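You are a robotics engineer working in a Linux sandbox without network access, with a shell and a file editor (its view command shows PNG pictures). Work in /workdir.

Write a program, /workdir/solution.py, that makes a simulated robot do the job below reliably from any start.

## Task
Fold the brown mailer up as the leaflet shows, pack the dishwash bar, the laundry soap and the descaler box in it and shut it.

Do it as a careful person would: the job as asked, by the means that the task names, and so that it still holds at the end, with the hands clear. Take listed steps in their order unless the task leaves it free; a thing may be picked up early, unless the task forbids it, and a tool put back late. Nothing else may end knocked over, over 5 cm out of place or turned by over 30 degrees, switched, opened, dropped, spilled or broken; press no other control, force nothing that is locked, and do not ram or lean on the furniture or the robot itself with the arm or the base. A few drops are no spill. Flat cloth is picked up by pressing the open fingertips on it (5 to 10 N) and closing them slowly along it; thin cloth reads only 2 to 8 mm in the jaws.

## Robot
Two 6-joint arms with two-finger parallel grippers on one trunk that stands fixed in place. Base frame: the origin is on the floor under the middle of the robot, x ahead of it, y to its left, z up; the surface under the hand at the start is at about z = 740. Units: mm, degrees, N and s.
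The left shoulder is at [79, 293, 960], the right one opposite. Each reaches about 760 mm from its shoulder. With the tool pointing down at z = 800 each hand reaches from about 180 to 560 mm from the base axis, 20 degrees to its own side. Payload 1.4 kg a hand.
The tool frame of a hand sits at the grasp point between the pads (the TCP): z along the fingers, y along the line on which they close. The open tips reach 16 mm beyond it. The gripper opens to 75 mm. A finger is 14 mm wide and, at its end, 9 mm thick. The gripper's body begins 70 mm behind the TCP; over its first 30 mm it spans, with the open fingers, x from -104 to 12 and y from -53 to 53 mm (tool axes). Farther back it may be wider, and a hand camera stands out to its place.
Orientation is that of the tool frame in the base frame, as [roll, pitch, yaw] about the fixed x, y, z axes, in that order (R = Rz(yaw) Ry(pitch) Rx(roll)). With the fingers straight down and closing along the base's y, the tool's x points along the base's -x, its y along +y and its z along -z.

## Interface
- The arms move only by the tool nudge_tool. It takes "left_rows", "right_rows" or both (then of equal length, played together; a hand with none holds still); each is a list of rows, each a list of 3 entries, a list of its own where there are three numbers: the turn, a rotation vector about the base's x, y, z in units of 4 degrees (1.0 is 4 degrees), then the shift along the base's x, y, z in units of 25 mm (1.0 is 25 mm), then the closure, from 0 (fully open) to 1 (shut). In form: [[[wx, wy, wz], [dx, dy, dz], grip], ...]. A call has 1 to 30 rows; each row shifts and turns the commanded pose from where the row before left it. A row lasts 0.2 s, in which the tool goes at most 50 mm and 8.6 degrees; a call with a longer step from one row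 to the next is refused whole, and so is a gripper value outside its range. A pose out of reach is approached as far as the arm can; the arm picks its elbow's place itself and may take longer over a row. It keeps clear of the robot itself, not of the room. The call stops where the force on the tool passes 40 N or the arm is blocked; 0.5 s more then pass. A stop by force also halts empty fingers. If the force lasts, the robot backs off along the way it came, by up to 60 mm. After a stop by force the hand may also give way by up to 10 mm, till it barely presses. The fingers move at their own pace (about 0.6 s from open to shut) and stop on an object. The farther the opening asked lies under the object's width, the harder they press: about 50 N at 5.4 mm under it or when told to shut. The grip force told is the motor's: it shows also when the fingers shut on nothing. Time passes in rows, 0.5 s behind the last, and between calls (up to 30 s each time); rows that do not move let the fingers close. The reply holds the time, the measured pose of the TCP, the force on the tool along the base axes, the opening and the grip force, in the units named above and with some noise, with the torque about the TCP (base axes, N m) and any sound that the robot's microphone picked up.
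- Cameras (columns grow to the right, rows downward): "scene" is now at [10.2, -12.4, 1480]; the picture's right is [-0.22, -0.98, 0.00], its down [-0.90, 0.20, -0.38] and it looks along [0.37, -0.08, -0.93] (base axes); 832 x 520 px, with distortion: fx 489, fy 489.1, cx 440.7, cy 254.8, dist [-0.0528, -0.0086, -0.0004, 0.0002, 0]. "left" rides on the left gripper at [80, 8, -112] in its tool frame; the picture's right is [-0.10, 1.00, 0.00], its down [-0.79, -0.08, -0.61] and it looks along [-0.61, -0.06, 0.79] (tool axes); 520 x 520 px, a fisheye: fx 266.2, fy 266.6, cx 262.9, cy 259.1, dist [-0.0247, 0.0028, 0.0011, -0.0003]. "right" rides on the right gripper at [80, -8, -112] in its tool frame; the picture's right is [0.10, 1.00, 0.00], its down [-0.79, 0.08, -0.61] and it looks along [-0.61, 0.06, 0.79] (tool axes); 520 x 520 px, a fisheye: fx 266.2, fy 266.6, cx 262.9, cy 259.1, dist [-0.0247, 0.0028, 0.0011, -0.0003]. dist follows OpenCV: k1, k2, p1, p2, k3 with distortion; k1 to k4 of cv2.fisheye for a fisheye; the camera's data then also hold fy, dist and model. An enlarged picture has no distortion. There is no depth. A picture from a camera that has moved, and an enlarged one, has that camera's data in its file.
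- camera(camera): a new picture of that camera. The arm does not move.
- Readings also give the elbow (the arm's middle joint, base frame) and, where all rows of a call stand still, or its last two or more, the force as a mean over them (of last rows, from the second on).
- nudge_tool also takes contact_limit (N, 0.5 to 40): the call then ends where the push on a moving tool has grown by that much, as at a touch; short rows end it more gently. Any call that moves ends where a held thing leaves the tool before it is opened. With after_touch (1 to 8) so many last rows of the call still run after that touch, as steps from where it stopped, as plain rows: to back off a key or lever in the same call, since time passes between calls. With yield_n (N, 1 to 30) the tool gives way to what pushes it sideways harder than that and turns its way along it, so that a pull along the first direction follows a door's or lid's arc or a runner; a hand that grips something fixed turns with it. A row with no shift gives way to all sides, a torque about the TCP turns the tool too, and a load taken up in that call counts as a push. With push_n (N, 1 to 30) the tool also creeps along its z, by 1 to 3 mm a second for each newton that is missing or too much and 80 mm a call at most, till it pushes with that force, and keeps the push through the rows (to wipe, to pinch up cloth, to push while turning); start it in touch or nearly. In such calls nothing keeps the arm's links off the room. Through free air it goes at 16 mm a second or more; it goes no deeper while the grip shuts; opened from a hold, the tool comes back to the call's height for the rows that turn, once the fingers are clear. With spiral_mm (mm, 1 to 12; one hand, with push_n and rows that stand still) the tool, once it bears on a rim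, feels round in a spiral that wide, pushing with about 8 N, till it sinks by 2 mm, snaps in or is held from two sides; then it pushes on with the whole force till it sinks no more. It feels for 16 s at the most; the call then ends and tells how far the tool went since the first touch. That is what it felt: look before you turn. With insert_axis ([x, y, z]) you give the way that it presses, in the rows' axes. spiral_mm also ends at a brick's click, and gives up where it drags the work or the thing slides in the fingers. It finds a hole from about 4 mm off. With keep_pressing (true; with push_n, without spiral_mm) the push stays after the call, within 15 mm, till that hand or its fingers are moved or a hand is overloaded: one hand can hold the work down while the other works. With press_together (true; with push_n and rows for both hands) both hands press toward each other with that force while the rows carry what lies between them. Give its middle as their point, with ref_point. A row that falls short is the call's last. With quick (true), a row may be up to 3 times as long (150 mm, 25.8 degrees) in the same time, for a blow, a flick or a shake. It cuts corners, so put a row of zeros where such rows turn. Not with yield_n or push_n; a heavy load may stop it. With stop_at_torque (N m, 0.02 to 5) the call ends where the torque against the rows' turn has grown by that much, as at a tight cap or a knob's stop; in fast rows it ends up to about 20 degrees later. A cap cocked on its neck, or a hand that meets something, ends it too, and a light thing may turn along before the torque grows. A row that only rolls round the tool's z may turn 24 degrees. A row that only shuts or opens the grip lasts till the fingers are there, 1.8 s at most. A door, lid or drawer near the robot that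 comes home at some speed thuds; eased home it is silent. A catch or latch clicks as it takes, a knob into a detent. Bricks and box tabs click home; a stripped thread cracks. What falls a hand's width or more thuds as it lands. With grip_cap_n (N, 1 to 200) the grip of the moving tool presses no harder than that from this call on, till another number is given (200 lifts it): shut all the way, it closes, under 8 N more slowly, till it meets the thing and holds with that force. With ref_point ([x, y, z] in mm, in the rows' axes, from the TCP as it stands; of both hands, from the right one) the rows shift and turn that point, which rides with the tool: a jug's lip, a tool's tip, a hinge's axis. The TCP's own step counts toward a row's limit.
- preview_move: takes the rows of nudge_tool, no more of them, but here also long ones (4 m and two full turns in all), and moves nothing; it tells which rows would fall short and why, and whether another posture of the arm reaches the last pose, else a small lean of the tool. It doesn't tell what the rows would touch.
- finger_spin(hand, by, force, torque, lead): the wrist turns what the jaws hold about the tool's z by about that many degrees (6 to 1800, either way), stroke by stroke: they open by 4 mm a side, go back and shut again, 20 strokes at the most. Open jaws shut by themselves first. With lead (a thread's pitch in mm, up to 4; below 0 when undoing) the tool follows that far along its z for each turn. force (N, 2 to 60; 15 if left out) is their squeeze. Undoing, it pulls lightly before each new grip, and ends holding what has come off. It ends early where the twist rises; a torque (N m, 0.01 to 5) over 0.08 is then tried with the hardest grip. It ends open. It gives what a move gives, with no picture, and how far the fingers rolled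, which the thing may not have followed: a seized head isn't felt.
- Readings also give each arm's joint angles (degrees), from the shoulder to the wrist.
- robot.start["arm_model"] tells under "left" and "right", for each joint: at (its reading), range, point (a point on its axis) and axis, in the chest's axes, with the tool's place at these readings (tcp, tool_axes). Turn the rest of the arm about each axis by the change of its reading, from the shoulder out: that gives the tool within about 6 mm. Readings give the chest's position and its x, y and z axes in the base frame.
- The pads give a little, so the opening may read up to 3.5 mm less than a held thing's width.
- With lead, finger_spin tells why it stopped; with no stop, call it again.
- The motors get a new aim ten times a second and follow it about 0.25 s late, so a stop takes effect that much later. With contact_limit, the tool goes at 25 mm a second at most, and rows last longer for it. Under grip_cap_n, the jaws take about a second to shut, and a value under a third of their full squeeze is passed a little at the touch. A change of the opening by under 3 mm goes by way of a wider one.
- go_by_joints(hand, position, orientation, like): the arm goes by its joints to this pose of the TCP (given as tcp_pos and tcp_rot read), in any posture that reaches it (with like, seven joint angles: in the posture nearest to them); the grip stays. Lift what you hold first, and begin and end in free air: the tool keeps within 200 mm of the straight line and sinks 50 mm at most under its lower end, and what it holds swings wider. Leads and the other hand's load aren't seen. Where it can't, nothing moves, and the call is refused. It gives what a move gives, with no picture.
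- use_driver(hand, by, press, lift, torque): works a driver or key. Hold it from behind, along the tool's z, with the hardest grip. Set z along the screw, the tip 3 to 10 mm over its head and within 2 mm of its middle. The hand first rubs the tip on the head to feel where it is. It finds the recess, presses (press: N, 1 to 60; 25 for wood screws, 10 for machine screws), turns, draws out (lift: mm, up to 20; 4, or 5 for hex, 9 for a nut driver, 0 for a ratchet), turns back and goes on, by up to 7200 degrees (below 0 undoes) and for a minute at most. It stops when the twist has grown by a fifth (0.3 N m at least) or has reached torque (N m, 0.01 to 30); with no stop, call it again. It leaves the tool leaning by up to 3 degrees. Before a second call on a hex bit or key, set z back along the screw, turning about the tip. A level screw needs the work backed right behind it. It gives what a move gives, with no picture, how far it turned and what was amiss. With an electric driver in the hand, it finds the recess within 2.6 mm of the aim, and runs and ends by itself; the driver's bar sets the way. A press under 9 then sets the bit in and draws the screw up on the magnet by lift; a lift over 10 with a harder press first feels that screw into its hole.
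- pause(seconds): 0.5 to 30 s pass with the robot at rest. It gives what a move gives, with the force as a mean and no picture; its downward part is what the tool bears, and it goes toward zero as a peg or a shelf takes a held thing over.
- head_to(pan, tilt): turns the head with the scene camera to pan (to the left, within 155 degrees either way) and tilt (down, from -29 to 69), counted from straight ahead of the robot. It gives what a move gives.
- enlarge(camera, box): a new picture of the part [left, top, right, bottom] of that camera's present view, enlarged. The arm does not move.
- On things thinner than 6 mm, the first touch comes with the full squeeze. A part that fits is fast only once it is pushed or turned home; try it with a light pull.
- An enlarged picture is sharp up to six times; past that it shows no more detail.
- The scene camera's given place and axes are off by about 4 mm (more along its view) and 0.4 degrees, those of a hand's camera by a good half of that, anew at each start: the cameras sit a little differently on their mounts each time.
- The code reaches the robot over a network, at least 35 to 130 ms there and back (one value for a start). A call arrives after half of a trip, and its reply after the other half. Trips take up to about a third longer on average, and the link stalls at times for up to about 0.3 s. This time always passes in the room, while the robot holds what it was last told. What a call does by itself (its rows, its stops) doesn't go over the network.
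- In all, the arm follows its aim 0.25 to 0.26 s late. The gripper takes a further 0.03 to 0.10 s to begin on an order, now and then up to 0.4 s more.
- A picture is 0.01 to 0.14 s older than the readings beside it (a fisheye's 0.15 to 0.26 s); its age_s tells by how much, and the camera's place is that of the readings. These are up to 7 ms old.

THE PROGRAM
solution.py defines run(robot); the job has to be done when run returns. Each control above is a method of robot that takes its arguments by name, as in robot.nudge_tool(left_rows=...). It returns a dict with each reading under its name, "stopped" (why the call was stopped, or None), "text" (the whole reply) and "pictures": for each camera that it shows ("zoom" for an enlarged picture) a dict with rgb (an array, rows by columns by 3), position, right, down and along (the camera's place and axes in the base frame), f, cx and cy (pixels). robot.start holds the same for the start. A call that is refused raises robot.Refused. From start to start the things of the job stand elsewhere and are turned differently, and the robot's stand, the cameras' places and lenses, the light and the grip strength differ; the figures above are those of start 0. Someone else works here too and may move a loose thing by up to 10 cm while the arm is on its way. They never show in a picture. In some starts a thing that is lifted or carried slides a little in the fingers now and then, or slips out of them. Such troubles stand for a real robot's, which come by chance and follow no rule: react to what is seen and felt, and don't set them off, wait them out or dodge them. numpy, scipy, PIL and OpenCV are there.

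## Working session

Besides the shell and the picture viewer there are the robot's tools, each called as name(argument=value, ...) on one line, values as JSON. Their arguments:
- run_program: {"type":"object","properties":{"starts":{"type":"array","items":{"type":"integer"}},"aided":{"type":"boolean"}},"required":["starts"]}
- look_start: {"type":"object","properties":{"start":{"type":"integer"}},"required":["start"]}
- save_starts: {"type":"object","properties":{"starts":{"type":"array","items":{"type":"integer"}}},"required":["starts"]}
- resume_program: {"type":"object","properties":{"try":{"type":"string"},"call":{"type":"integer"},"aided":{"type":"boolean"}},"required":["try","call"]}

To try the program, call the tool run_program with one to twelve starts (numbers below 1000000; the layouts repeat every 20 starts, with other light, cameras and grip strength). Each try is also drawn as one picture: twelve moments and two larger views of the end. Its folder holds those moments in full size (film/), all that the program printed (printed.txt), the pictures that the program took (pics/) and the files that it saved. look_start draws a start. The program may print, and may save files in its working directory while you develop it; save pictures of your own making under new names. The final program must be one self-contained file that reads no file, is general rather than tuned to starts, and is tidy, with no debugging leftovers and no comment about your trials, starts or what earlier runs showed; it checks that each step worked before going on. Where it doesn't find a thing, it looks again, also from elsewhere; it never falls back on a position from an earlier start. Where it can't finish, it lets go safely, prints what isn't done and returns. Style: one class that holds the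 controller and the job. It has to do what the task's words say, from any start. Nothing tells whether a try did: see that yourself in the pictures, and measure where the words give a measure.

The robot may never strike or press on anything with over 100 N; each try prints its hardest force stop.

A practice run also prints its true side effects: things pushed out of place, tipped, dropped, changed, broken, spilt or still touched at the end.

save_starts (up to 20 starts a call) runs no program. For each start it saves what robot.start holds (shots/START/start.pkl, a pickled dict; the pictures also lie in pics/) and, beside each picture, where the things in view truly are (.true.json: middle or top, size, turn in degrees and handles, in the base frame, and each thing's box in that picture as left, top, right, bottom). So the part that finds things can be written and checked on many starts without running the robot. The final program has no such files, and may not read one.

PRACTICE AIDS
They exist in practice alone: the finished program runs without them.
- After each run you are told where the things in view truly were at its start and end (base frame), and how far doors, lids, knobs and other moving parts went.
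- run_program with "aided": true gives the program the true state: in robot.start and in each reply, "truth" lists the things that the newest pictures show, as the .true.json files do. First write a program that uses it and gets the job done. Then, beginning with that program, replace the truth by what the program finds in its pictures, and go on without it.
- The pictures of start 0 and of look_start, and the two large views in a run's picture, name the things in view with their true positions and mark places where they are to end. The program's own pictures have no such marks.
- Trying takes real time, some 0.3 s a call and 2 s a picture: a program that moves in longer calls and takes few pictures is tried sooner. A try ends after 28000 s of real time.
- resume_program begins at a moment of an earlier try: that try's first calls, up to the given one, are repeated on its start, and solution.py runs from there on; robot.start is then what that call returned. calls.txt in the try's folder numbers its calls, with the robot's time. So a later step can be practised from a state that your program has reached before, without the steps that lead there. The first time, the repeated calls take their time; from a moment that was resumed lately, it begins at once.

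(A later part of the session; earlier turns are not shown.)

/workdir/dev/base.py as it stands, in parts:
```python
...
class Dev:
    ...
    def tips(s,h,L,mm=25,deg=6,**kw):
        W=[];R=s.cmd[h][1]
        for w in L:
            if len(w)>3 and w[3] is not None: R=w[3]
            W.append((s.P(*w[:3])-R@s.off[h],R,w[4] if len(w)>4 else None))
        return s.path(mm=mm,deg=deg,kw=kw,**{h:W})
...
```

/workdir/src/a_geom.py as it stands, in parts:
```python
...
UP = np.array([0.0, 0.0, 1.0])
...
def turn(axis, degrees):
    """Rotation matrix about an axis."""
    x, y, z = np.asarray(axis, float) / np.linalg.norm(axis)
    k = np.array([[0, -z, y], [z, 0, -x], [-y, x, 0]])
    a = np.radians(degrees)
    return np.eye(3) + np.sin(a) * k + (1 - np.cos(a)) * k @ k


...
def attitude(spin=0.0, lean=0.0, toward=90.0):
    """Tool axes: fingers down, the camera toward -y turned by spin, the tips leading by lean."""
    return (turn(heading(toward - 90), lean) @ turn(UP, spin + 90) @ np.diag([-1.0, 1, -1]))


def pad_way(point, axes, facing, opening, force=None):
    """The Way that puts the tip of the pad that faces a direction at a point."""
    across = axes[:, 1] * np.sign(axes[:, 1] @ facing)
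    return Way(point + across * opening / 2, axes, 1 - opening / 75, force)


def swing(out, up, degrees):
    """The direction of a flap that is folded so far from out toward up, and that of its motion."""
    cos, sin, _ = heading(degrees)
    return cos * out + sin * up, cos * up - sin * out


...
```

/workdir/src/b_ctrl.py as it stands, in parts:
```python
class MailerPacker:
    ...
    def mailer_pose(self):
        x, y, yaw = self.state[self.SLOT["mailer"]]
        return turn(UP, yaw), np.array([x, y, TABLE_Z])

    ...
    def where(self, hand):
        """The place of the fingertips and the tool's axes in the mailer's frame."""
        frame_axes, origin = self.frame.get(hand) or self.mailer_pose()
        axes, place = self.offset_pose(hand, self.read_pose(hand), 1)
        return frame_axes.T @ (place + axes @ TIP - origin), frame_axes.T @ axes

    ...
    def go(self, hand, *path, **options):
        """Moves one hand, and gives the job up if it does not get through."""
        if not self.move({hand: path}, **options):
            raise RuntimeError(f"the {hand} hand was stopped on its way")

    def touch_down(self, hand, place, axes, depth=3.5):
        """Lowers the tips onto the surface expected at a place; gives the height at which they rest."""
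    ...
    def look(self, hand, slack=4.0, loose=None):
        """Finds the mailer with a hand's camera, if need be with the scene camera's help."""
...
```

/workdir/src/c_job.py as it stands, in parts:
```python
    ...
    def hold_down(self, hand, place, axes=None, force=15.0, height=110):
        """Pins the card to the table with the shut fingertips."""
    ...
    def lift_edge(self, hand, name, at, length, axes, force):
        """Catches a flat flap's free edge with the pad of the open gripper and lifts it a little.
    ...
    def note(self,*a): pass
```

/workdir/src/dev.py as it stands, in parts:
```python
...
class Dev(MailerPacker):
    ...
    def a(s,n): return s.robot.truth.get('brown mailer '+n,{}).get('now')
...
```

```bash
cd /workdir && cat src/c_job.py && cat src/dev.py && cat build.py && cat dev/lib1.py && cat dev/x1.py && cat dev/x9.py && cat lg.py
```

```text
    # Getting ready

    def park(self, *hands):
        """Takes hands up and out to their own sides, clear of the scene camera's view."""
        poses = {}
        for hand in hands:
            axes, place = self.aim[hand]
            high = np.array([max(place[0], 280), place[1], max(place[2], 960)])
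            poses[hand] = [(axes, high, self.grip[hand]),
                           (np.diag([-1.0, 1, -1]), np.array([270.0, -SIDE[hand] * 480, 1000]), self.grip[hand])]
        self.send(poses)

    def find_mailer(self):
        self.park(*HANDS)
        for pan, tilt in ((-8, 60), (-25, 56), (12, 56)):
            self.reading = self.robot.head_to(pan=pan, tilt=tilt)
            self.state[self.SLOT["mailer"]] = [330, -140, -90]
            view = self.survey(span=240, twist=60)
            if view:
                return view
        raise RuntimeError("the flat mailer is not found")

    def calibrate(self, hand):
        """Looks at the flat blank from several postures, which gives the arm's joint offsets."""
        s = SIDE[hand]
        square = turn(UP, -90 - self.state[20])
        measured = False
        for tips, spin, lean in (((50 * s, 110, 120), 0, 10), ((120 * s, 150, 80), 45 * s, 15), ((90 * s, 90, 90), -35 * s, 0)):
            tips = square @ tips
            self.go(hand, (tips, self.leaning(hand, [tips], square @ attitude(spin, lean)), 0.0))
            view = self.view_of(hand)
            if not measured and self.find_fingertips(hand, view):
                measured = True
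                view = self.view_of(hand)
            if self.absorb(hand, view, 0.3) is None:
                self.look(hand)

    # Holding and sliding

    def hold_down(self, hand, place, axes=None, force=15.0, height=110):
        """Pins the card to the table with the shut fingertips."""
        spot = np.array([*place, 3.0])
        axes = self.leaning(hand, [spot, spot + height * UP], attitude() if axes is None else axes)
        self.rise(hand, height)
        self.go(hand, (spot + height * UP, axes, 1.0), (spot + 14 * UP, axes))
        spot[2] = self.touch_down(hand, spot, axes)
        self.go(hand, Way(spot, axes, force=-force * UP), step=12)
        self.pins[hand] = (self.offset_pose(hand, self.to_base(hand, spot, axes), -1), force)

    def slide_blank(self, target):
        """Slides the flat blank under both hands' fingertips to a place (x, y, yaw) in the base frame."""
        for _ in range(3):
            x, y, yaw = np.array(target) - self.state[self.SLOT["mailer"]]
            if np.hypot(x, y) < 12 and abs(yaw) < 4:
                return
            self.frame = {}
            shift = self.mailer_pose()[0].T @ [x, y, 0]
            square = turn(UP, -90 - self.state[20])
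            spots = {hand: np.array([SIDE[hand] * 135, 98, 3.0]) for hand in HANDS}
            ways = {hand: [turn(UP, yaw * f) @ spots[hand] + shift * f for f in np.linspace(0, 1, 5)] for hand in HANDS}
            axes = {hand: self.leaning(hand, ways[hand] + [spots[hand] + 70 * UP], square @ attitude()) for hand in HANDS}
            self.move({hand: [(spots[hand] + 70 * UP, axes[hand], 1.0), (spots[hand] + 12 * UP, axes[hand])] for hand in HANDS})
            self.move({hand: [(spots[hand] - 4 * UP, axes[hand])] for hand in HANDS}, step=12)
            level = {hand: (self.where(hand)[0][2] - 3 - 2.5) * UP for hand in HANDS}
            self.move({hand: [(p + level[hand], axes[hand]) for p in ways[hand]] for hand in HANDS}, step=12)
            self.move({hand: [(ways[hand][-1] + 8 * UP, axes[hand]), (ways[hand][-1] + 90 * UP, axes[hand])] for hand in HANDS})
            self.state[self.SLOT["mailer"]] = target
            self.look("right", slack=15)

    # Folding

    def lift_edge(self, hand, name, at, length, axes, force):
        """Catches a flat flap's free edge with the pad of the open gripper and lifts it a little.

        Gives the hinge and the tool's axes. The force is what the crease takes at the edge.
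        """
        for attempt in range(4):
            root, out, up = hinge(name, at, self.angles)
            lying = root[2] < 5
            edge = root + length * out
            tool = self.leaning(hand, [edge - 37 * out + 60 * UP, edge - 37 * out, root - length * out],
                                turn(np.cross(UP, out), 4 if lying else 14) @ axes)
            self.rise(hand, edge[2] + 80)
            self.go(hand, *(pad_way(edge + 6 * out + height * UP, tool, -out, 75) for height in (80, 50)))
            self.look(hand)
            root, out, up = hinge(name, at, self.angles)
            root = root - (1.5 if lying else 9) * UP
            beside = pad_way(root + (length + 6) * out, tool, -out, 75)
            self.go(hand, (beside.tips + (12 if lying else 0) * UP, tool))
            if lying:
                root[2] += self.touch_down(hand, beside.tips, tool) - beside.tips[2]
            preload = -(force + (2.5 + attempt if lying else 0)) * out
            path = [pad_way(root + length * out, tool, -out, 75, preload - press * UP) for press in (4, 0)]
            self.go(hand, *path, step=8); self.note('pre',hand)
            for rise in (3, 6, 10, 15):
                direction, _ = swing(out, up, np.degrees(rise / length))
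                path.append(pad_way(root + length * direction, tool, -out, 75, preload + force * rise / 15 * UP))
            self.go(hand, *path[2:], step=8); self.note('lift',hand)
            if (self.where(hand)[0] - path[-1].tips) @ out > -7:
                return root, out, up, tool
        raise RuntimeError(f"the {name} could not be lifted")

    def crease(self, hand, name, at, length, axes, force):
        """Lifts a flap and presses it over flat, from where it springs back to about upright."""
        root, out, up, tool = self.lift_edge(hand, name, at, length, axes, force)
        path = []
        for angle in (*range(24, 179, 11),):
            direction, onward = swing(out, up, angle)
            point = root + direction * (length - np.interp(angle, [55, 100], [0, 13]))
            point[2] += np.interp(angle, [100, 178], [0, 3 if root[2] < 5 else 12])
            push = force * onward - np.interp(angle, [24, 70], [force + 2, 0]) * direction
            path.append(pad_way(point, tool, -out, np.interp(angle, [40, 100], [75, 30]), push))
        for k in range(0,len(path),4):
            self.go(hand, *path[k:k+4], step=20); self.note(name, hand)
        self.go(hand, (path[-1].tips + 80 * UP, tool))
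        self.angles[name] = 88.0

    def raise_back_wall(self):
        """Draws the lid forward by its right wing, so that the back wall folds up under it."""
        self.hold_down("left", (-25, -10), attitude(-90, 20, 0), force=22, height=60)
        grasp = np.array([98, 169.5, 12])
        self.go("right", (grasp + 80 * UP, attitude(), 0.5))
        self.look("right")
        self.go("right", (grasp, attitude()))
        self.go("right", (grasp, attitude(), 1.0))
        root, out, up = hinge("back", 98, self.angles)
        lever = self.where("right")[0] - root - 63 * out

        def way(angle, force, at):
            tilt = turn([1, 0, 0], max(0, angle - 128))
            return Way(root + 63 * swing(out, up, angle)[0] + tilt @ lever, tilt @ attitude(), None, force * swing(out, up, at)[1])

        angle = 0
        for _ in range(14):
            self.go("right", way(min(angle + 22, 156), 10, angle + 11), step=15)
            tips, axes = self.where("right")
            _, y, z = tips - axes @ attitude().T @ lever - root
            angle = np.degrees(np.arctan2(z, y)); self.note('z%d'%angle,'right')
            if angle > 150:
                break
        self.go("right", way(125, 6, 125), step=15); self.note('z','right')
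        self.angles.update(back=125.0, lid=-125.0)
        self.rise("left", 130)
        self.crease("left", "left wing", 205, 53, attitude(), 3)
        self.go("right", *(way(angle, (angle - 80) / 8, angle) for angle in (110, 95, 80)), step=15)
        self.angles.update(back=80.0, lid=-80.0); self.note('relaxed','right')
        x, y, yaw = self.state[self.SLOT["mailer"]]
        shift = self.mailer_pose()[0].T @ [335 - x, 0, 0]
        tips, square = way(80, 0, 0).tips, turn(UP, -90 - yaw)
        self.go("right", (square @ tips + shift, square @ attitude()), step=20)
        self.go("right", (square @ tips + shift, square @ attitude(), 0.6))
        self.rise("right", 150)
        self.state[self.SLOT["mailer"]] = [335, y, -90]
        self.angles.update(back=78.0, lid=-97.0)
        self.look("right", slack=10)

    def fold_ear(self, hand, end):
        """Pushes an ear of a standing wall far round, from where it springs back to about square."""
        name, s = f"{hand} {end} ear", SIDE[hand]
        sense = 1 if end == "back" else -1
        spins = [0, 0, -62 * s] if end == "back" else [-55 * s, 0, 62 * s]

        def way(angle, gap, force=0):
            root, out, up = hinge(name, 95 * sense, self.angles)
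            direction, onward = swing(out, up, angle)
            return Way(root + 44 * direction - gap * onward, attitude(np.interp(angle, [0, 90, 152], spins)), 1.0, force * onward)

        gap = 16 if end == "back" else 45
        self.rise(hand, 110)
        self.go(hand, way(0, gap)._replace(tips=[*way(0, gap).tips[:2], 110]))
        self.look(hand)
        path = [way(0, gap)] + [way(angle, 9, 1.5) for angle in range(0, 166, 15)]
        for k in range(0,len(path),3):
            self.go(hand, *path[k:k+3], step=25); self.note(name, hand)
        self.go(hand, way(135, 9), way(105, 9), step=25)
        self.rise(hand, 110)
        self.angles[name] = 80.0; self.note(name,hand)

    def note(self,*a): pass
    def note(self,*a): pass
import pickle, base64, zlib
np.set_printoptions(precision=1,suppress=True,linewidth=220)
class Spy:
    def __init__(s,robot,n0=0): s.r=robot; s.n=n0; s.start=robot.start; s.Refused=robot.Refused; s.truth={}; s.log=[]; s.eat(robot.start)
    def eat(s,r):
        for t in r.get('truth',[]): s.truth[t['name']]=dict(t,n=s.n)
    def __getattr__(s,k):
        def f(**kw):
            r=getattr(s.r,k)(**kw); s.n+=1; s.eat(r); s.log.append((s.n,k,{a:b for a,b in r.items() if a not in('pictures','arm_model')}))
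            if r.get('stopped'): print('   STOP',s.n,r['stopped'][:200])
            for l in r['text'].split('\n'):
                if 'out of reach' in l: print('   SHORT',s.n,l[:230])
                if 'sound' in l.lower() or 'click' in l or 'thud' in l: print('   SOUND',s.n,l[:200])
            return r
        return f
def draw(view,pose,angles,fit=None,k=1.5):
    im=cv2.resize(np.asarray(view['rgb']),None,fx=k,fy=k,interpolation=cv2.INTER_CUBIC); F=panel_frames(angles)
    for n,(V,_,_) in RIMS.items():
        r,o=F[n]; u=(project(view,(V@r.T+o)@pose[0].T+pose[1])+.5)*k-.5
        cv2.polylines(im,[np.round(np.clip(u,-4000,4000)*8).astype(np.int32)],True,(0,255,255),1,cv2.LINE_AA,3)
    if fit:
        for p,g,l in zip(fit['pixels'],fit['good'],fit['lit']):
            if l: cv2.circle(im,tuple(np.round((p+.5)*k-.5).astype(int).tolist()),1,(0,0,255) if g else (255,0,0),-1)
    return im
KEEP=('state','covariance','angles','aim','grip','frame','mount','tip_shift')
class Dev(MailerPacker):
    def __init__(s,robot,saved=None):
        if saved is None: super().__init__(Spy(robot)); return
        D=pickle.loads(zlib.decompress(base64.b64decode(saved))); s.robot=Spy(robot,D.pop('n')); s.reading=D.pop('reading'); s.robot.start=dict(robot.start,arm_model=D.pop('arm_model')); s.__dict__.update(D)
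    def mark(s,name):
        D={k:v for k,v in s.__dict__.items() if k not in('robot','reading')}; D.update(n=s.robot.n,arm_model=s.robot.start['arm_model'],reading={k:v for k,v in s.reading.items() if k not in('pictures','truth','text')})
        open(f'mark_{name}.txt','w').write(f'{s.robot.n} '+base64.b64encode(zlib.compress(pickle.dumps(D))).decode()); print('MARK',name,s.robot.n,'t',s.reading['t'],s.tr())
    def tr(s):
        T=s.robot.truth; M=T.get('brown mailer',{})
        A=' '.join(''.join(w[0] for w in n.split()[2:])+'=%.0f'%t['now']+('?' if s.robot.n-t['n']>1 else '') for n,t in T.items() if abs(t.get('now',0))>.9)
        return f"[{M.get('centre',[0,0])[:3]} {M.get('yaw')} {M.get('tilt') or ''} {A}]"
    def note(s,tag,*hands):
        print(s.robot.n,tag,*[f"{h[0]}:{s.where(h)[0]} F{(s.mailer_pose()[0].T@s.reading[h+'_contact_force']).round()} w{s.reading[h+'_gripper_width']}" for h in hands],s.tr())
    def absorb(s,camera,view,slack,loose=None):
        p=s.mailer_pose(); A=dict(s.angles); f=super().absorb(camera,view,slack,loose)
        pickle.dump(({k:v for k,v in view.items() if k not in('light','brown','red')},p,A,f),open(f'v{s.robot.n:03d}.pkl','wb'))
        if f is None: print('  look',s.robot.n,camera,'FAILED'); cv2.imwrite(f'f{s.robot.n:03d}.jpg',draw(view,p,A)[...,::-1]); return f
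        cv2.imwrite(f'f{s.robot.n:03d}.jpg',draw(view,f['pose'],f['angles'],f)[...,::-1])
        print('  look',s.robot.n,camera,f['found'],'%.2f'%f['share'],'chg',f['change'],'M',s.state[18:],' '.join(''.join(w[0] for w in n.split())+'=%.0f'%a for n,a in s.angles.items() if a))
        return f
    def touch_down(s,hand,place,axes,depth=3.5):
        z=super().touch_down(hand,place,axes,depth); print('  touch',hand,np.array(place,float),'%.1f'%(z-place[2]),'lean %.0f'%np.degrees(np.arccos(-axes[2,2]))); return z
    def find_fingertips(s,hand,view):
        r=super().find_fingertips(hand,view); print('  tips',hand,r,s.tip_shift[hand]); return r
    def shot(s,P=(0,0,40),half=200):
        v=s.view_of('scene'); R,t=s.mailer_pose(); c=R@np.array(P,float)+t
        s.enlarged('scene',v,[c+[0,half,0],c-[0,half,0]],0)
    def send(s,poses,step=45.,**o):
        r=super().send(poses,step,**o); W={}
        for h in HANDS:
            R,t=s.frame.get(h) or s.mailer_pose(); a,p=s.offset_pose(h,s.aim[h],1); W[h]=(s.where(h)[0],R.T@(p+a@TIP-t))
        s.robot.log[-1][2]['where']=W; return r
    def a(s,n): return s.robot.truth.get('brown mailer '+n,{}).get('now')
    def done(s): pickle.dump(s.robot.log,open('log.pkl','wb'))
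import sys,glob,os
# build.py experiment [run mark]
s=''.join(open(f).read() for f in sorted(glob.glob('src/[a-x]_*.py')))+open('src/dev.py').read()
saved='None'
if len(sys.argv)>2:
    run=sorted(glob.glob(f'runs/{sys.argv[2]}*'))[0]; n,b=open(f'{run}/mark_{sys.argv[3]}.txt').read().split(); saved=repr(b); print('resume',os.path.basename(run),n)
s+=f'\nSAVED={saved}\n'+open(f'dev/{sys.argv[1]}.py').read()+'''
def run(robot):
    d=Dev(robot,SAVED)
    try: main(d)
    except RuntimeError as e: print('GAVE UP',e); d.note('end',*HANDS)
    finally: d.done()
'''
open('solution.py','w').write(s); compile(s,'s','exec')
def crease(d, hand, name, at, length, axes, end=178, press=11.0):
    _, cr, out, _ = PANELS[name]
    out = np.array([*out, 0.0])
    root = np.array([*cr, 0.0]) + at * np.abs(out[[1, 0, 2]])
    front = 3.8 if abs(axes[:,1]@out)>.7 else 8
    start = root + out * (length + front + 4)
    axes = d.leaning(hand, [start, start + 70 * UP, root - out * length], axes)
    d.rise(hand, 80)
    d.go(hand, (start + 80 * UP, axes, 1.0), (start + 60 * UP, axes))
    d.look(hand)
    d.go(hand, (start + 10 * UP, axes))
    table = d.touch_down(hand, start, axes)
    edge = root + out * (length + front - press) + table * UP
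    d.go(hand, (edge - 3 * UP, axes), (edge, axes), (edge + 1.5*UP, axes), step=5)
    path = []
    for angle in (3, 5, 8, 12, 16, *range(22, end+1, 12)):
        radius = length - np.interp(angle, [35, 90], [0, 13])
        lead = np.interp(angle, [35, 90, 120, 170], [front - press, front+2, front+1, 0])
        rise = np.interp(angle, [100, 178], [0, 3])
        across, height = heading(angle)[:2] * radius
        path.append((root + out * (across + lead) + (table + height + rise) * UP, axes))
    for k in range(0,len(path),5):
        d.go(hand, *path[k:k+5], step=25); d.note(name, hand)
    d.go(hand, (path[-1][0] + 80 * UP, axes))
    d.angles[name] = .55*min(end,172)-5.5
    d.note(name, hand)
def main(d):
    d.find_mailer()
    d.calibrate('right'); d.park('right'); d.calibrate('left'); d.mark('cal')
    print(d.state)
    x,y,yaw=d.state[18:]
    d.slide_blank((np.clip(x-60,200,305),max(y-40,-250),-90)); d.mark('slid')
    d.crease_back_flaps(); d.mark('flaps')
def main(d):
    d.pins={}
    d.hold_down("left", (-60, 165))
    d.crease("right","right wing",205,53,attitude(),3); d.mark('wing')
    d.raise_back_wall(); d.mark('z')
    d.hold_down('left',(-50,12),attitude(-90,20,0),force=22)
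    d.crease('right','front',85,62.3,attitude(-90),4.5); d.look('right'); d.mark('front')
import pickle,sys,glob,numpy as np
from scipy.spatial.transform import Rotation as Rot
np.set_printoptions(precision=1,suppress=True,linewidth=220)
run=sorted(glob.glob('runs/*'))[-1] if sys.argv[1]=='last' else sorted(glob.glob(f'runs/{sys.argv[1]}*'))[0]
L=pickle.load(open(run+'/log.pkl','rb')); h=sys.argv[2]; a,b=int(sys.argv[3]),int(sys.argv[4])
M=None
for i,tag,r in L:
    for t in r.get('truth',[]):
        if t['name']=='brown mailer': M=t
    if not a<=i<=b or h+'_tcp_pos' not in r: continue
    MR=Rot.from_euler('z',M['yaw'],degrees=True).as_matrix(); MO=np.r_[M['centre'][:2],740]
    R=Rot.from_euler('xyz',r[h+'_tcp_rot'],degrees=True).as_matrix(); p=np.array(r[h+'_tcp_pos'])
    A={''.join(w[0] for w in t['name'].split()[2:]):t['now'] for t in r.get('truth',[]) if abs(t.get('now',0))>.25}
    W=r.get('where',{}).get(h)
    print(i,r['t'],*(('aim',W[1],'tip',W[0]) if W else ('read',MR.T@(p+16*R[:,2]-MO))),'F',MR.T@r[h+'_contact_force'],'w',r[h+'_gripper_width'],M['centre'][:2],M['yaw'],A,(r['stopped'] or '')[:30])
```

```bash
cd /workdir && ls runs | tail -20; ls dev; python3 lg.py 026 right 30 80 | cut -c1-220; ls start0/pics; cat start0/pics/000_scene.true.json 2>/dev/null | head -c 3000
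```

```text
014_start12
014_start14
014_start19
015_start12
016_start12
016_start13
016_start14
016_start2
017_start1
017_start12
017_start14
018_start14
019_start14
020_start14
021_start14
022_start14
023_start14
024_start14
025_start14
026_start14
base.py
e1.py
e2.py
e3.py
e4.py
e5.py
e6.py
e7.py
lib1.py
lib2.py
x1.py
x2.py
x3.py
x4.py
x5.py
x6.py
x7.py
x8.py
x9.py
31 45.9 aim [142.1  83.1  93. ] tip [142.1  80.1  92.6] F [-0.8 -0.7 -1.3] w 0.0 [274.0, -179.0] -88.0 {} 
32 47.8 aim [142.1  83.1  93. ] tip [142.1  80.2  92.6] F [-0.4  0.1 -0.8] w 0.0 [274.0, -179.0] -88.0 {} 
33 48.9 aim [142.1  83.1  93. ] tip [142.1  80.3  92.7] F [-0.7  0.2 -1.3] w 0.0 [274.0, -179.0] -88.0 {} 
34 50.5 aim [142.1  83.1  93. ] tip [142.1  80.3  92.7] F [-0.  -0.3 -0.6] w 0.0 [274.0, -179.0] -88.0 {} 
35 52.0 aim [118.6 205.   54.1] tip [121.4 204.6  55.2] F [-0.4  0.5 -0.1] w 74.7 [274.0, -179.0] -88.0 {} 
37 53.3 aim [118.6 205.   14.6] tip [119.2 205.4  16. ] F [ 0.7 -0.2  0.9] w 74.7 [274.0, -179.0] -88.0 {} 
38 54.3 aim [118.6 205.   -0.9] tip [118.6 205.4   1.6] F [-0.7 -3.2  4.5] w 74.7 [274.0, -179.0] -88.0 {} 
39 55.8 aim [ 96.  204.4   3. ] tip [110.1 205.6   2.9] F [4.7 1.4 1.5] w 74.6 [274.0, -179.0] -88.0 {} 
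40 57.3 aim [ 93.3 203.1  19.8] tip [ 97.7 203.4  19.1] F [ 0.7  4.  -2.1] w 74.7 [274.0, -179.0] -88.0 {} 
41 58.4 aim [ 97.7 203.4  81.5] tip [ 98.3 202.5  79.1] F [-0.5 -0.2 -0.9] w 74.7 [274.0, -179.0] -88.0 {} 
42 59.5 aim [118.6 205.   54.1] tip [118.6 205.2  54.1] F [0.  1.2 1.1] w 74.7 [274.0, -179.0] -88.0 {} 
44 60.7 aim [118.6 205.   14.6] tip [118.8 205.1  15.5] F [ 0.3 -2.8  0.7] w 74.7 [274.0, -179.0] -88.0 {} 
45 61.8 aim [118.6 205.   -0.9] tip [118.2 204.5   2.3] F [-1.2  4.8  5.8] w 74.6 [274.0, -179.0] -88.0 {} 
46 63.3 aim [ 92.9 204.2   4.1] tip [109.3 204.    3.3] F [4.5 3.  1.7] w 75.2 [274.0, -179.0] -88.0 {} 
47 64.8 aim [ 90.3 202.9  20.9] tip [ 96.8 202.7  18.2] F [-0.2  2.4 -2.2] w 74.3 [274.0, -179.0] -88.0 {} 
48 65.9 aim [ 96.8 202.7  81.5] tip [ 96.4 201.1  79.3] F [ 0.3 -1.  -0.7] w 74.3 [274.0, -179.0] -88.0 {} 
49 67.0 aim [118.6 205.   54.1] tip [117.  202.9  54.1] F [0.1 0.3 0.7] w 74.3 [274.0, -179.0] -88.0 {} 
51 68.1 aim [118.6 205.   14.6] tip [117.9 203.7  14.1] F [0.7 0.5 0.1] w 74.3 [274.0, -179.0] -88.0 {} 
52 69.2 aim [118.6 205.   -0.9] tip [117.5 204.    2.2] F [-0.4 -0.4  7.3] w 74.2 [274.0, -179.0] -88.0 {} 
53 70.8 aim [ 89.9 204.    4.4] tip [109.  204.    3.4] F [6.4 2.7 1.9] w 75.3 [274.0, -179.0] -88.0 {} 
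54 72.3 aim [ 87.4 202.8  21.2] tip [100.4 202.8  18.6] F [ 0.3 -1.3 -0.6] w 74.3 [274.0, -179.0] -88.0 {} 
55 73.4 aim [100.4 202.8  81.5] tip [100.2 201.2  80.2] F [-0.7 -0.8 -2.6] w 74.3 [274.0, -179.0] -88.0 {} 
56 74.4 aim [118.6 205.   54.1] tip [118.6 204.2  56.5] F [-0.2 -0.1  1.5] w 74.3 [274.0, -179.0] -88.0 {} 
58 75.6 aim [118.6 205.   14.6] tip [118.4 202.2  18.1] F [0.4 0.2 1.6] w 74.3 [274.0, -179.0] -88.0 {} 
59 76.7 aim [118.6 205.   -0.9] tip [118.6 202.6   2.5] F [-1.1 -1.5  3.5] w 74.3 [274.0, -179.0] -88.0 {} 
60 78.3 aim [ 86.9 203.8   5.2] tip [107.3 202.9   4.2] F [6.3 1.9 0.1] w 75.3 [274.0, -179.0] -88.0 {} 
61 79.8 aim [ 84.4 202.6  21.9] tip [105.6 202.5  18.3] F [ 7.   3.2 -1.1] w 75.3 [274.0, -179.0] -88.0 {'rlw': 14.8} 
62 81.3 aim [ 84.5 204.7  47. ] tip [ 84.5 202.5  46.4] F [ 0.4 -2.1 -1.3] w 61.9 [274.0, -179.0] -88.0 {} 
63 82.8 aim [ 65.6 205.4  40.5] tip [ 66.2 203.3  42.1] F [-0.   1.5 -0.2] w 29.9 [274.0, -179.0] -88.0 {} 
64 84.3 aim [ 44.5 206.4  24.4] tip [ 43.7 203.8  26.5] F [-0.2  0.6  0.9] w 29.9 [274.0, -179.0] -88.0 {} 
65 85.6 aim [ 42.3 206.2   3.4] tip [ 41.5 203.8   4.2] F [ 0.9 -2.6  1. ] w 29.9 [274.0, -179.0] -88.0 {} 
66 86.7 aim [ 42.1 205.   85.3] tip [ 38.7 202.3  85.4] F [-1.   1.9 -0.6] w 29.9 [274.0, -179.0] -88.0 {} 
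67 87.7 aim [ 42.1 205.   85.3] tip [ 38.7 202.5  85.3] F [-0.3 -0.5 -1.4] w 29.9 [274.0, -179.0] -88.0 {} 
68 91.2 aim [ 42.1 205.   85.3] tip [ 38.7 202.6  85.4] F [ 0.   0.1 -0.4] w 29.9 [274.0, -179.0] -88.0 {} 
69 92.3 aim [ 42.1 205.   85.3] tip [ 38.7 202.7  85.5] F [-0.3  0.5 -0.5] w 29.9 [274.0, -179.0] -88.0 {} 
70 93.6 aim [ 42.1 205.   85.3] tip [ 38.7 202.7  85.5] F [-0.5  0.1  0.1] w 29.9 [274.0, -179.0] -88.0 {} 
71 94.7 aim [ 98.  169.5  92. ] tip [ 95.6 166.7  92.9] F [-0.6  2.9  0. ] w 36.9 [274.0, -179.0] -88.0 {} 
73 96.1 aim [ 98.  169.5  12. ] tip [ 96.9 166.2  13. ] F [ 0.3 -0.1  0.9] w 36.9 [274.0, -179.0] -88.0 {} 
74 97.3 aim [ 98.  169.5  12. ] tip [ 97.1 165.4  12.7] F [ 0.   1.2 -0.6] w 0.0 [274.0, -179.0] -88.0 {} 
75 98.6 aim [ 97.2 146.5  42.8] tip [ 96.7 144.4  42.5] F [ 1.   3.2 -0.8] w 0.0 [274.0, -179.0] -88.0 {} 
76 100.3 aim [97.5 93.6 77.2] tip [98.  90.6 77.4] F [ 0.1 -0.3 -0.7] w 0.0 [274.0, -179.0] -88.0 {} 
77 101.9 aim [97.7 23.4 73.4] tip [98.4 21.4 75.2] F [0.3 2.3 0.3] w 0.0 [274.0, -179.0] -88.0 {} 
78 103.0 aim [98.  17.1 70.3] tip [98.  17.1 70.3] F [ 0.5  2.  -0.6] w 0.0 [274.0, -179.0] -88.0 {} 
000_left.json
000_left.png
000_right.json
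000_right.png
000_scene.json
000_scene.png
```

View /workdir/start0/pics/000_scene.png

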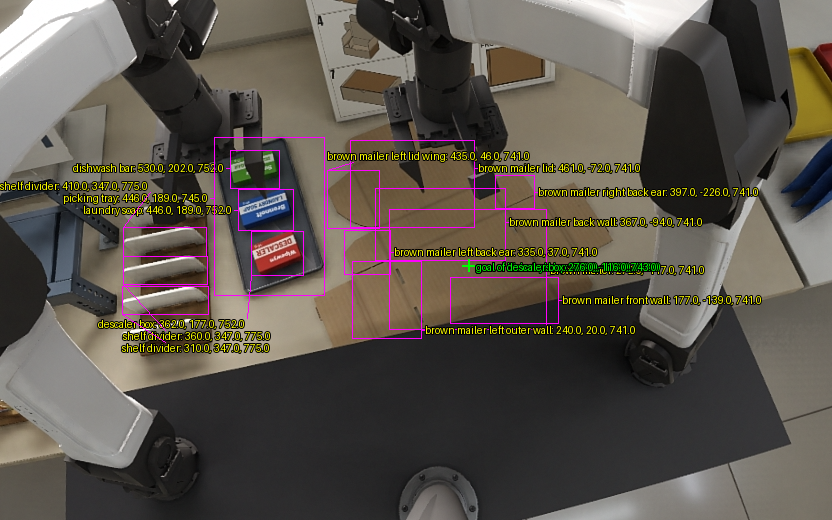

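```bash
cd /workdir && ls tmp pics | head -80; for r in 018 019 020 021 022; do echo == $r; ls runs/${r}_start14 | head -30 | tr '\n' ' '; done; cat runs/020_start14/printed.txt | head -60
```

```text
pics:

tmp:
a.png
all0.png
all1.png
b.png
cal.pkl
prof.py
rect.png
rect.py
top.py
== 018
calls.txt f036.jpg f085.jpg film film.png log.pkl pics printed.txt solution.py v036.pkl v085.pkl == 019
calls.txt f036.jpg f046.jpg f055.jpg f063.jpg f072.jpg f073.jpg f074.jpg film film.png log.pkl pics printed.txt solution.py v036.pkl v046.pkl v055.pkl v063.pkl v072.pkl v073.pkl v074.pkl == 020
calls.txt f036.jpg f050.jpg film film.png log.pkl mark_wing.txt mark_zflat.txt pics printed.txt solution.py v036.pkl v050.pkl == 021
calls.txt f055.jpg film film.png log.pkl pics printed.txt solution.py v055.pkl == 022
calls.txt f055.jpg film film.png log.pkl mark_grasp.txt mark_z.txt mark_zflat.txt pics printed.txt solution.py v055.pkl   touch left [-60. 165.   3.] 1.6 lean 20
  look 36 right 131 0.98 chg [-1.4 -4.7 -1.6  0.   0.1  0.3] M [ 268.7 -186.3  -88.2] 
  touch right [157.8 205.    0. ] -0.3 lean 0
40 right wing r:[152.8 204.7  11.9] F[ 4. -0. -2.] w0.0 [[274.0, -180.0, 742.0] -88.0  rlw=11]
41 right wing r:[132.2 205.9  43.6] F[6. 1. 5.] w0.0 [[275.0, -180.0, 742.0] -88.0  rlw=52]
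42 right wing r:[ 98.2 204.8  41.4] F[ 2.  1. 16.] w0.0 [[274.0, -179.0, 742.0] -88.0  rlw=92]
43 right wing r:[ 62.6 203.5   7.4] F[2. 0. 5.] w0.0 [[274.0, -179.0, 742.0] -88.0  rlw=172]
44 right wing r:[ 59.4 203.3  83. ] F[ 1. -0. -1.] w0.0 [[274.0, -179.0, 742.0] -88.0  rlw=91]
  touch left [-60. -42.   3.] 2.2 lean 0
  look 50 right 194 0.97 chg [ 0.8  5.7 -0.1  0.1 -0.1  1. ] M [ 267.9 -183.8  -87.2] rw=88
MARK wing 50 t 69.6 [[273.0, -179.0, 741.0] -88.0  rlw=88]
52 grasp r:[ 98.2 168.8  10.5] F[-0. -1.  0.] w2.0 [[273.0, -179.0, 741.0] -88.0  rlw=90]
53 z30 r:[ 97.2 166.3  38.3] F[-0.  2. -6.] w2.0 [[273.0, -179.0, 748.0] -88.0 5 low=1 rlw=90 bw=6 l=-10 fw=5]
54 z60 r:[ 98.7 158.9  60.9] F[ 0.  5. -7.] w2.0 [[271.0, -179.0, 755.0] -88.0 10 low=3 rlw=89 bw=8 l=-12 fw=9 lfe=1]
55 z90 r:[104.6 146.   71.7] F[ 2.  8. -5.] w2.0 [[266.0, -182.0, 757.0] -90.0 11 low=3 rlw=91 bw=11 l=-12 fw=11 lfe=2]
58 z120 r:[105.5 124.1  64.7] F[ 4. 10. -3.] w2.1 [[250.0, -176.0, 753.0] -93.0 10 low=2 rlw=92 bw=12 l=-9 fw=9 lfe=2]
59 z150 r:[104.4 108.5  43.5] F[ 4.  9. -1.] w2.2 [[237.0, -169.0, 745.0] -96.0 3 rlw=92 bw=12 fw=3 lfe=1]
60 z180 r:[102.7  91.4  16.4] F[ 5.  8. 19.] w2.2 [[222.0, -166.0, 741.0] -96.0  rlw=91 l=13 lfe=1]
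MARK zflat 62 t 80.9 [[222.0, -166.0, 741.0] -96.0  rlw=91 l=13]
63 back r:[ 90.5 112.4  70.5] F[-2. -4. -8.] w2.0 [[229.0, -162.0, 762.0] -93.0 10 lbe=8 low=10 rlw=78 bw=13 l=-13]
   STOP 64 stopped in row 1 (left hand): the force on the tool passed its limit at 40 N (the readings are from after the stop); the commanded pose is now the measured one
GAVE UP the right hand was stopped on its way
64 end l:[-79.3 -55.8   7.2] F[-4. -2.  1.] w0.1 r:[ 92.7 110.6  71.9] F[ 1. -0.  0.] w30.1 [[239.0, -166.0, 741.0] -90.0  lbe=1 rlw=81 lfe=-1]
```

```bash
cd /workdir && cat > dev/x10.py <<'EOF'
def main(d):
    d.pins={}
    d.hold_down("left", (-60, 165))
    hand='right'; out=np.array([1.,0,0]); length=53; root=np.array([97.,205,0])
    d.go(hand,([130,205,60],attitude(),0.0)); d.look(hand)
    def rep(): 
        t=d.where(hand)[0]; F=d.mailer_pose()[0].T@d.reading[hand+'_contact_force']
        return '(%.1f %.1f F%.0f,%.0f a%.1f)'%(t[0]+off-150,t[2]-table,F[0],F[2],d.a('right lid wing'))
    for kind,lean,pre in (('pad',4,6),('pad',4,10),('pad',15,6),('pad',15,10),('pad',25,8),('wedge',0,4),('wedge',0,7),('wedge',0,10),('wedge',10,7),('wedge',-10,7)):
        tool=turn(np.cross(UP,out),lean)@attitude()
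        opening=75 if kind=='pad' else 0
        gap=5 if kind=='pad' else 8
        P=lambda p,f=None: pad_way(p,tool,-out,opening,f)
        off=-P(np.zeros(3)).tips[0]
        b=P(root+(length+gap)*out)
        d.go(hand,P(root+(length+gap)*out+25*UP),P(root+(length+gap)*out+10*UP))
        table=d.touch_down(hand,b.tips,tool); r=root+(table-b.tips[2])*UP
        L=length+(0 if kind=='pad' else 3)
        s=''
        d.go(hand,*[P(r+L*out,-pre*out-f*UP) for f in (4,4,3,3)],step=8); s+=rep()
        d.go(hand,*[P(r+L*out+h*UP,-pre*out+f*UP) for h,f in ((0,0),(2,1))],step=8); s+=rep()
        d.go(hand,*[P(r+L*out+h*UP,-pre*out+f*UP) for h,f in ((5,2),(8,2.5))],step=8); s+=rep()
        d.go(hand,P(r+L*out+4*UP,-pre*out),P(r+(L+8)*out+3*UP)); s+=' back %.1f'%d.a('right lid wing')
        if d.a('right lid wing')>.8:
            d.go(hand,P(r+(L+8)*out+25*UP),P(r+(L-8)*out+25*UP),P(r+(L-8)*out+3*UP,-4*UP),P(r+(L-8)*out+25*UP)); s+=' flat %.1f'%d.a('right lid wing')
        print(kind,lean,pre,s)
EOF
python3 build.py x10 017_start14 slid
```

```text
resume 017_start14 30
```

resume_program(try="017_start14", call=30, aided=true)

```text
start 14: the program ran to its end; ended at 131 s after 68 calls; force stops 0; side effects: parcel lid is still touched; picture: runs/027_start14/film.png
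truly, at the start (base frame, mm): brown mailer middle [324.0, -141.0, 741.0], turned -85.0 degrees; dishwash bar middle [511.0, 231.0, 752.0], turned 101.0 degrees; brown mailer inside top [328.0, -141.0, 743.0], turned -85.0 degrees; laundry soap middle [428.0, 210.0, 752.0], turned 104.0 degrees; descaler box middle [346.0, 190.0, 752.0], turned 107.0 degrees; brown mailer left outer wall middle [312.0, -2.0, 741.0], turned to 0.0 degrees (shut 90.0, open 0.0); brown mailer back wall middle [422.0, -132.0, 741.0], turned to -0.0 degrees (shut 90.0, open 0.0); brown mailer front wall middle [227.0, -150.0, 741.0], turned to 0.0 degrees (shut 90.0, open 0.0); brown mailer left wall top middle [309.0, 33.0, 741.0], turned to 0.0 degrees (shut 90.0, open 0.0); brown mailer left back ear middle [409.0, 2.0, 741.0], turned to 0.0 degrees (shut 90.0, open 0.0); brown mailer left front ear middle [216.0, -15.0, 741.0], turned to -0.0 degrees (shut 90.0, open 0.0); bath cleaner card middle [246.0, 574.0, 778.0], turned -90.0 degrees; shelf divider middle [310.0, 397.0, 775.0], turned 0.0 degrees; brown mailer left inner wall middle [306.0, 67.0, 741.0], turned to 0.0 degrees (shut 90.0, open 0.0); shelf divider middle [360.0, 397.0, 775.0], turned 0.0 degrees; brown mailer right outer wall middle [336.0, -280.0, 741.0], turned to 0.0 degrees (shut 90.0, open 0.0)
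truly, at the end (base frame, mm): brown mailer middle [274.0, -180.0, 742.0], turned -88.0 degrees; dishwash bar middle [511.0, 231.0, 752.0], turned 101.0 degrees; brown mailer inside top [278.0, -180.0, 743.0], turned -88.0 degrees; laundry soap middle [428.0, 210.0, 752.0], turned 104.0 degrees; descaler box middle [346.0, 190.0, 752.0], turned 107.0 degrees; brown mailer right lid wing middle [474.0, -294.0, 741.0], turned to 0.0 degrees (shut 90.0, open 0.0); brown mailer left lid wing middle [466.0, -53.0, 742.0], turned to 0.2 degrees (shut 90.0, open 0.0); brown mailer lid middle [469.0, -173.0, 741.0], turned to 0.0 degrees (shut 90.0, open 0.0); brown mailer back wall middle [373.0, -177.0, 741.0], turned to -0.0 degrees (shut 90.0, open 0.0); brown mailer left back ear middle [367.0, -42.0, 742.0], turned to 0.1 degrees (shut 90.0, open 0.0); brown mailer right back ear middle [376.0, -311.0, 742.0], turned to 0.0 degrees (shut 90.0, open 0.0); brown mailer tuck flap middle [562.0, -170.0, 742.0], turned to 0.0 degrees (shut 90.0, open 0.0); brown mailer left outer wall middle [270.0, -40.0, 741.0], turned to 0.0 degrees (shut 90.0, open 0.0); brown mailer left wall top middle [269.0, -5.0, 741.0], turned to -0.0 degrees (shut 90.0, open 0.0); brown mailer right outer wall middle [279.0, -320.0, 742.0], turned to -0.0 degrees (shut 90.0, open 0.0); brown mailer right wall top middle [280.0, -355.0, 742.0], turned to -0.0 degrees (shut 90.0, open 0.0)
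truly, parts that move: brown mailer left outer wall turns from 90 (shut) to 0 (open) degrees: 0 at the start, 0 to 0 on the way, 0 at the end; brown mailer back wall turns from 90 (shut) to 0 (open) degrees: -0 at the start, -0 to -0 on the way, -0 at the end; brown mailer front wall turns from 90 (shut) to 0 (open) degrees: 0 at the start, 0 to 0 on the way, 0 at the end; brown mailer left wall top turns from 90 (shut) to 0 (open) degrees: 0 at the start, 0 to 0 on the way, -0 at the end; brown mailer left back ear turns from 90 (shut) to 0 (open) degrees: 0 at the start, 0 to 0.1 on the way, 0.1 at the end; brown mailer left front ear turns from 90 (shut) to 0 (open) degrees: -0 at the start, -0 to -0 on the way, -0 at the end; brown mailer left inner wall turns from 90 (shut) to 0 (open) degrees: 0 at the start, 0 to 0 on the way, -0 at the end; brown mailer right outer wall turns from 90 (shut) to 0 (open) degrees: 0 at the start, 0 to 0 on the way, -0 at the end
  touch left [-60. 165.   3.] 1.1 lean 20
  look 36 right 121 0.99 chg [-1.4 -2.5 -1.1  0.   0.1  0.5] M [ 268.5 -185.3  -87.9] 
  touch right [117.6 205.    2.6] -0.4 lean 4
pad 4 6 (-2.6 0.5 F4,3 a0.1)(-2.6 2.0 F4,-1 a0.7)(-2.9 8.9 F4,0 a8.2) back 0.9 flat 0.9
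  touch right [117.6 205.    2.6] -0.3 lean 4
pad 4 10 (-4.1 1.1 F7,4 a0.8)(-3.9 1.8 F8,1 a0.9)(-4.6 6.7 F8,-2 a5.7) back 0.9 flat 0.9
  touch right [118.8 205.    9.7] 0.5 lean 15
pad 15 6 (0.1 0.9 F3,4 a0.9)(-2.4 3.5 F4,-0 a0.9)(-16.8 13.2 F-0,1 a0.2) back 0.2
  touch right [118.8 205.    9.7] 0.7 lean 15
pad 15 10 (-3.6 1.7 F7,4 a0.2)(-4.2 3.1 F9,-1 a0.3)(-28.7 16.2 F-0,-1 a0.0) back -0.0
  touch right [121.  205.   15.8] 1.9 lean 25
pad 25 8 (-4.4 2.2 F7,5 a-0.0)(-8.0 5.0 F5,1 a-0.0)(-23.0 16.8 F1,-2 a-0.0) back -0.0
  touch right [158. 205.   0.] 1.0 lean 0
wedge 0 4 (3.9 0.7 F6,5 a-0.1)(-5.2 2.3 F1,-0 a-0.0)(-7.2 7.0 F1,-1 a-0.0) back 0.0
  touch right [158. 205.   0.] 0.7 lean 0
wedge 0 7 (-4.4 1.5 F4,5 a-0.1)(-15.0 3.0 F1,0 a-0.0)(-16.3 9.0 F1,-0 a-0.0) back -0.0
  touch right [158. 205.   0.] 1.1 lean 0
wedge 0 10 (-8.7 1.1 F5,5 a-0.1)(-25.1 3.9 F-0,0 a-0.0)(-26.5 9.9 F0,-0 a0.0) back 0.0
  touch right [158. 205.   0.] 0.3 lean 10
wedge 10 7 (2.8 0.6 F6,5 a-0.0)(-15.9 6.1 F-0,1 a-0.0)(-18.4 12.5 F1,-1 a-0.0) back 0.0
  touch right [158. 205.   0.] 2.2 lean 10
wedge -10 7 (-3.0 0.9 F4,5 a-0.0)(-6.8 1.8 F2,1 a-0.0)(-15.2 5.9 F1,-1 a-0.0) back 0.0
```

```bash
cd /workdir && python3 - <<'EOF'
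import re
s=open('src/c_job.py').read()
a=s.index('            preload = -(force'); b=s.index('    def raise_back_wall')
new='''            squeeze = (2 * force + 4 + attempt if lying else force + 2) * -out
            path = [pad_way(root + length * out, tool, -out, 75, squeeze - press * UP) for press in (4, 4, 3, 3)]
            self.go(hand, *path, step=8); self.note('pre',hand)
            for rise in (0, 2, 5, 9, 14, 20):
                direction, _ = swing(out, up, np.degrees(np.arcsin(rise / length)))
                path.append(pad_way(root + length * direction, tool, -out, 75, squeeze))
            self.go(hand, *path[4:], step=8); self.note('lift',hand)
            if (self.where(hand)[0] - path[-1].tips) @ out > -9:
                return root, out, up, tool, squeeze
        raise RuntimeError(f"the {name} could not be lifted")

    def crease(self, hand, name, at, length, axes, force):
        """Lifts a flap and presses it over flat, from where it springs back to about upright."""
        root, out, up, tool, squeeze = self.lift_edge(hand, name, at, length, axes, force)
        path = []
        for angle in range(28, 179, 10):
            direction, onward = swing(out, up, angle)
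            point = root + direction * (length - np.interp(angle, [30, 80], [0, 13]))
            point[2] += np.interp(angle, [100, 178], [0, 3 if root[2] < 5 else 12])
            share = np.interp(angle, [30, 75], [0, 1])
            push = share * force * onward + (1 - share) * squeeze
            path.append(pad_way(point, tool, -out, np.interp(angle, [60, 120], [75, 30]), push))
        for k in range(0,len(path),4):
            self.go(hand, *path[k:k+4], step=20); self.note(name, hand)
        self.go(hand, (path[-1].tips + 80 * UP, tool))
        self.angles[name] = 88.0

'''
s=s[:a]+new+s[b:]
s=s.replace("    def note(self,*a): pass\n    def note(self,*a): pass\n","    def note(self,*a): pass\n")
open('src/c_job.py','w').write(s)
EOF
python3 build.py x9 017_start14 slid
```

```text
resume 017_start14 30
```

resume_program(try="017_start14", call=30, aided=true)

```text
start 14: the program ran to its end; ended at 82 s after 27 calls; force stops 0; side effects: parcel is still touched; picture: runs/028_start14/film.png
truly, at the start (base frame, mm): brown mailer middle [324.0, -141.0, 741.0], turned -85.0 degrees; dishwash bar middle [511.0, 231.0, 752.0], turned 101.0 degrees; brown mailer inside top [328.0, -141.0, 743.0], turned -85.0 degrees; laundry soap middle [428.0, 210.0, 752.0], turned 104.0 degrees; descaler box middle [346.0, 190.0, 752.0], turned 107.0 degrees; brown mailer left outer wall middle [312.0, -2.0, 741.0], turned to 0.0 degrees (shut 90.0, open 0.0); brown mailer back wall middle [422.0, -132.0, 741.0], turned to -0.0 degrees (shut 90.0, open 0.0); brown mailer front wall middle [227.0, -150.0, 741.0], turned to 0.0 degrees (shut 90.0, open 0.0); brown mailer left wall top middle [309.0, 33.0, 741.0], turned to 0.0 degrees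 (shut 90.0, open 0.0); brown mailer left back ear middle [409.0, 2.0, 741.0], turned to 0.0 degrees (shut 90.0, open 0.0); brown mailer left front ear middle [216.0, -15.0, 741.0], turned to -0.0 degrees (shut 90.0, open 0.0); bath cleaner card middle [246.0, 574.0, 778.0], turned -90.0 degrees; shelf divider middle [310.0, 397.0, 775.0], turned 0.0 degrees; brown mailer left inner wall middle [306.0, 67.0, 741.0], turned to 0.0 degrees (shut 90.0, open 0.0); shelf divider middle [360.0, 397.0, 775.0], turned 0.0 degrees; brown mailer right outer wall middle [336.0, -280.0, 741.0], turned to 0.0 degrees (shut 90.0, open 0.0)
truly, at the end (base frame, mm): brown mailer middle [274.0, -179.0, 741.0], turned -88.0 degrees; dishwash bar middle [511.0, 231.0, 752.0], turned 101.0 degrees; brown mailer inside top [278.0, -179.0, 743.0], turned -88.0 degrees; laundry soap middle [428.0, 210.0, 752.0], turned 104.0 degrees; descaler box middle [346.0, 190.0, 752.0], turned 107.0 degrees; brown mailer right outer wall middle [279.0, -319.0, 741.0], turned to 0.0 degrees (shut 90.0, open 0.0); brown mailer front wall middle [176.0, -182.0, 742.0], turned to 0.1 degrees (shut 90.0, open 0.0); brown mailer back wall middle [372.0, -175.0, 742.0], turned to 0.0 degrees (shut 90.0, open 0.0); brown mailer right wall top middle [280.0, -354.0, 742.0], turned to 0.0 degrees (shut 90.0, open 0.0); brown mailer left outer wall middle [268.0, -39.0, 741.0], turned to 0.0 degrees (shut 90.0, open 0.0); brown mailer right back ear middle [375.0, -310.0, 742.0], turned to 0.0 degrees (shut 90.0, open 0.0); brown mailer right inner wall middle [282.0, -388.0, 742.0], turned to -0.0 degrees (shut 90.0, open 0.0); brown mailer left front ear middle [172.0, -48.0, 742.0], turned to 0.0 degrees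 (shut 90.0, open 0.0); brown mailer right front ear middle [182.0, -317.0, 742.0], turned to 0.0 degrees (shut 90.0, open 0.0); brown mailer left wall top middle [267.0, -4.0, 742.0], turned to -0.0 degrees (shut 90.0, open 0.0); brown mailer left back ear middle [365.0, -40.0, 742.0], turned to 0.1 degrees (shut 90.0, open 0.0)
truly, parts that move: brown mailer left outer wall turns from 90 (shut) to 0 (open) degrees: 0 at the start, 0 to 0 on the way, 0 at the end; brown mailer back wall turns from 90 (shut) to 0 (open) degrees: -0 at the start, -0 to -0 on the way, 0 at the end; brown mailer front wall turns from 90 (shut) to 0 (open) degrees: 0 at the start, 0 to 0.1 on the way, 0.1 at the end; brown mailer left wall top turns from 90 (shut) to 0 (open) degrees: 0 at the start, 0 to 0 on the way, -0 at the end; brown mailer left back ear turns from 90 (shut) to 0 (open) degrees: 0 at the start, 0 to 0.1 on the way, 0.1 at the end; brown mailer left front ear turns from 90 (shut) to 0 (open) degrees: -0 at the start, -0 to -0 on the way, 0 at the end; brown mailer left inner wall turns from 90 (shut) to 0 (open) degrees: 0 at the start, 0 to 0 on the way, -0 at the end; brown mailer right outer wall turns from 90 (shut) to 0 (open) degrees: 0 at the start, 0 to 0 on the way, 0 at the end
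  touch left [-60. 165.   3.] 1.2 lean 20
  look 36 right 129 0.98 chg [-1.  -2.3 -0.7  0.1  0.1  0.5] M [ 269.1 -185.1  -87.9] 
  touch right [118.6 205.    2.6] -0.8 lean 4
39 pre r:[108.8 205.5   2.6] F[8. 2. 3.] w75.2 [[274.0, -179.0, 742.0] -88.0  ]
40 lift r:[105.9 205.4  21.1] F[ 8.  1. -0.] w75.2 [[274.0, -180.0, 742.0] -88.0  rlw=19]
41 right wing r:[ 69.2 203.8  41.3] F[ 1.  2. -0.] w74.5 [[274.0, -180.0, 742.0] -88.0  rlw=9]
42 right wing r:[ 59.4 204.4  41.5] F[ 0. -2.  1.] w46.3 [[274.0, -180.0, 742.0] -88.0  rlw=9]
43 right wing r:[ 45.7 204.9  27.5] F[ 0. -2.  1.] w30.4 [[274.0, -180.0, 742.0] -88.0  rlw=9]
44 right wing r:[ 42.3 204.4   4.2] F[-0. -3.  1.] w30.4 [[274.0, -180.0, 742.0] -88.0  rlw=9]
MARK wing 45 t 66.1 [[274.0, -180.0, 742.0] -88.0  rlw=9]
  touch left [-25. -10.   3.] 4.3 lean 20
  look 51 right 146 0.71 chg [ 0.5  2.6 -0.4  0.1 -0.1  0.6] M [ 268.6 -184.2  -87.4] rw=90
54 z36 r:[ 99.1 146.9  43.1] F[-0.  2. -2.] w0.0 [[274.0, -179.0, 741.0] -88.0  rlw=9]
55 z98 r:[98.9 94.6 76.5] F[ 1.  3. -1.] w0.0 [[274.0, -179.0, 741.0] -88.0  rlw=9]
56 z139 r:[99.1 24.6 74.8] F[ 0.  2. -1.] w0.0 [[274.0, -179.0, 741.0] -88.0  rlw=9]
   SHORT 57 right hand out of reach, approached as far as the arm can: row 2 (row 2: the arm would meet the other arm; short by 5.0 mm and 3.0 degrees)
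GAVE UP the right hand was stopped on its way
57 end l:[-27.5  -9.    5.8] F[-1. -6. 19.] w0.1 r:[98.1 17.7 68.2] F[ 1.  1. -0.] w0.0 [[274.0, -179.0, 741.0] -88.0  rlw=9?]
```

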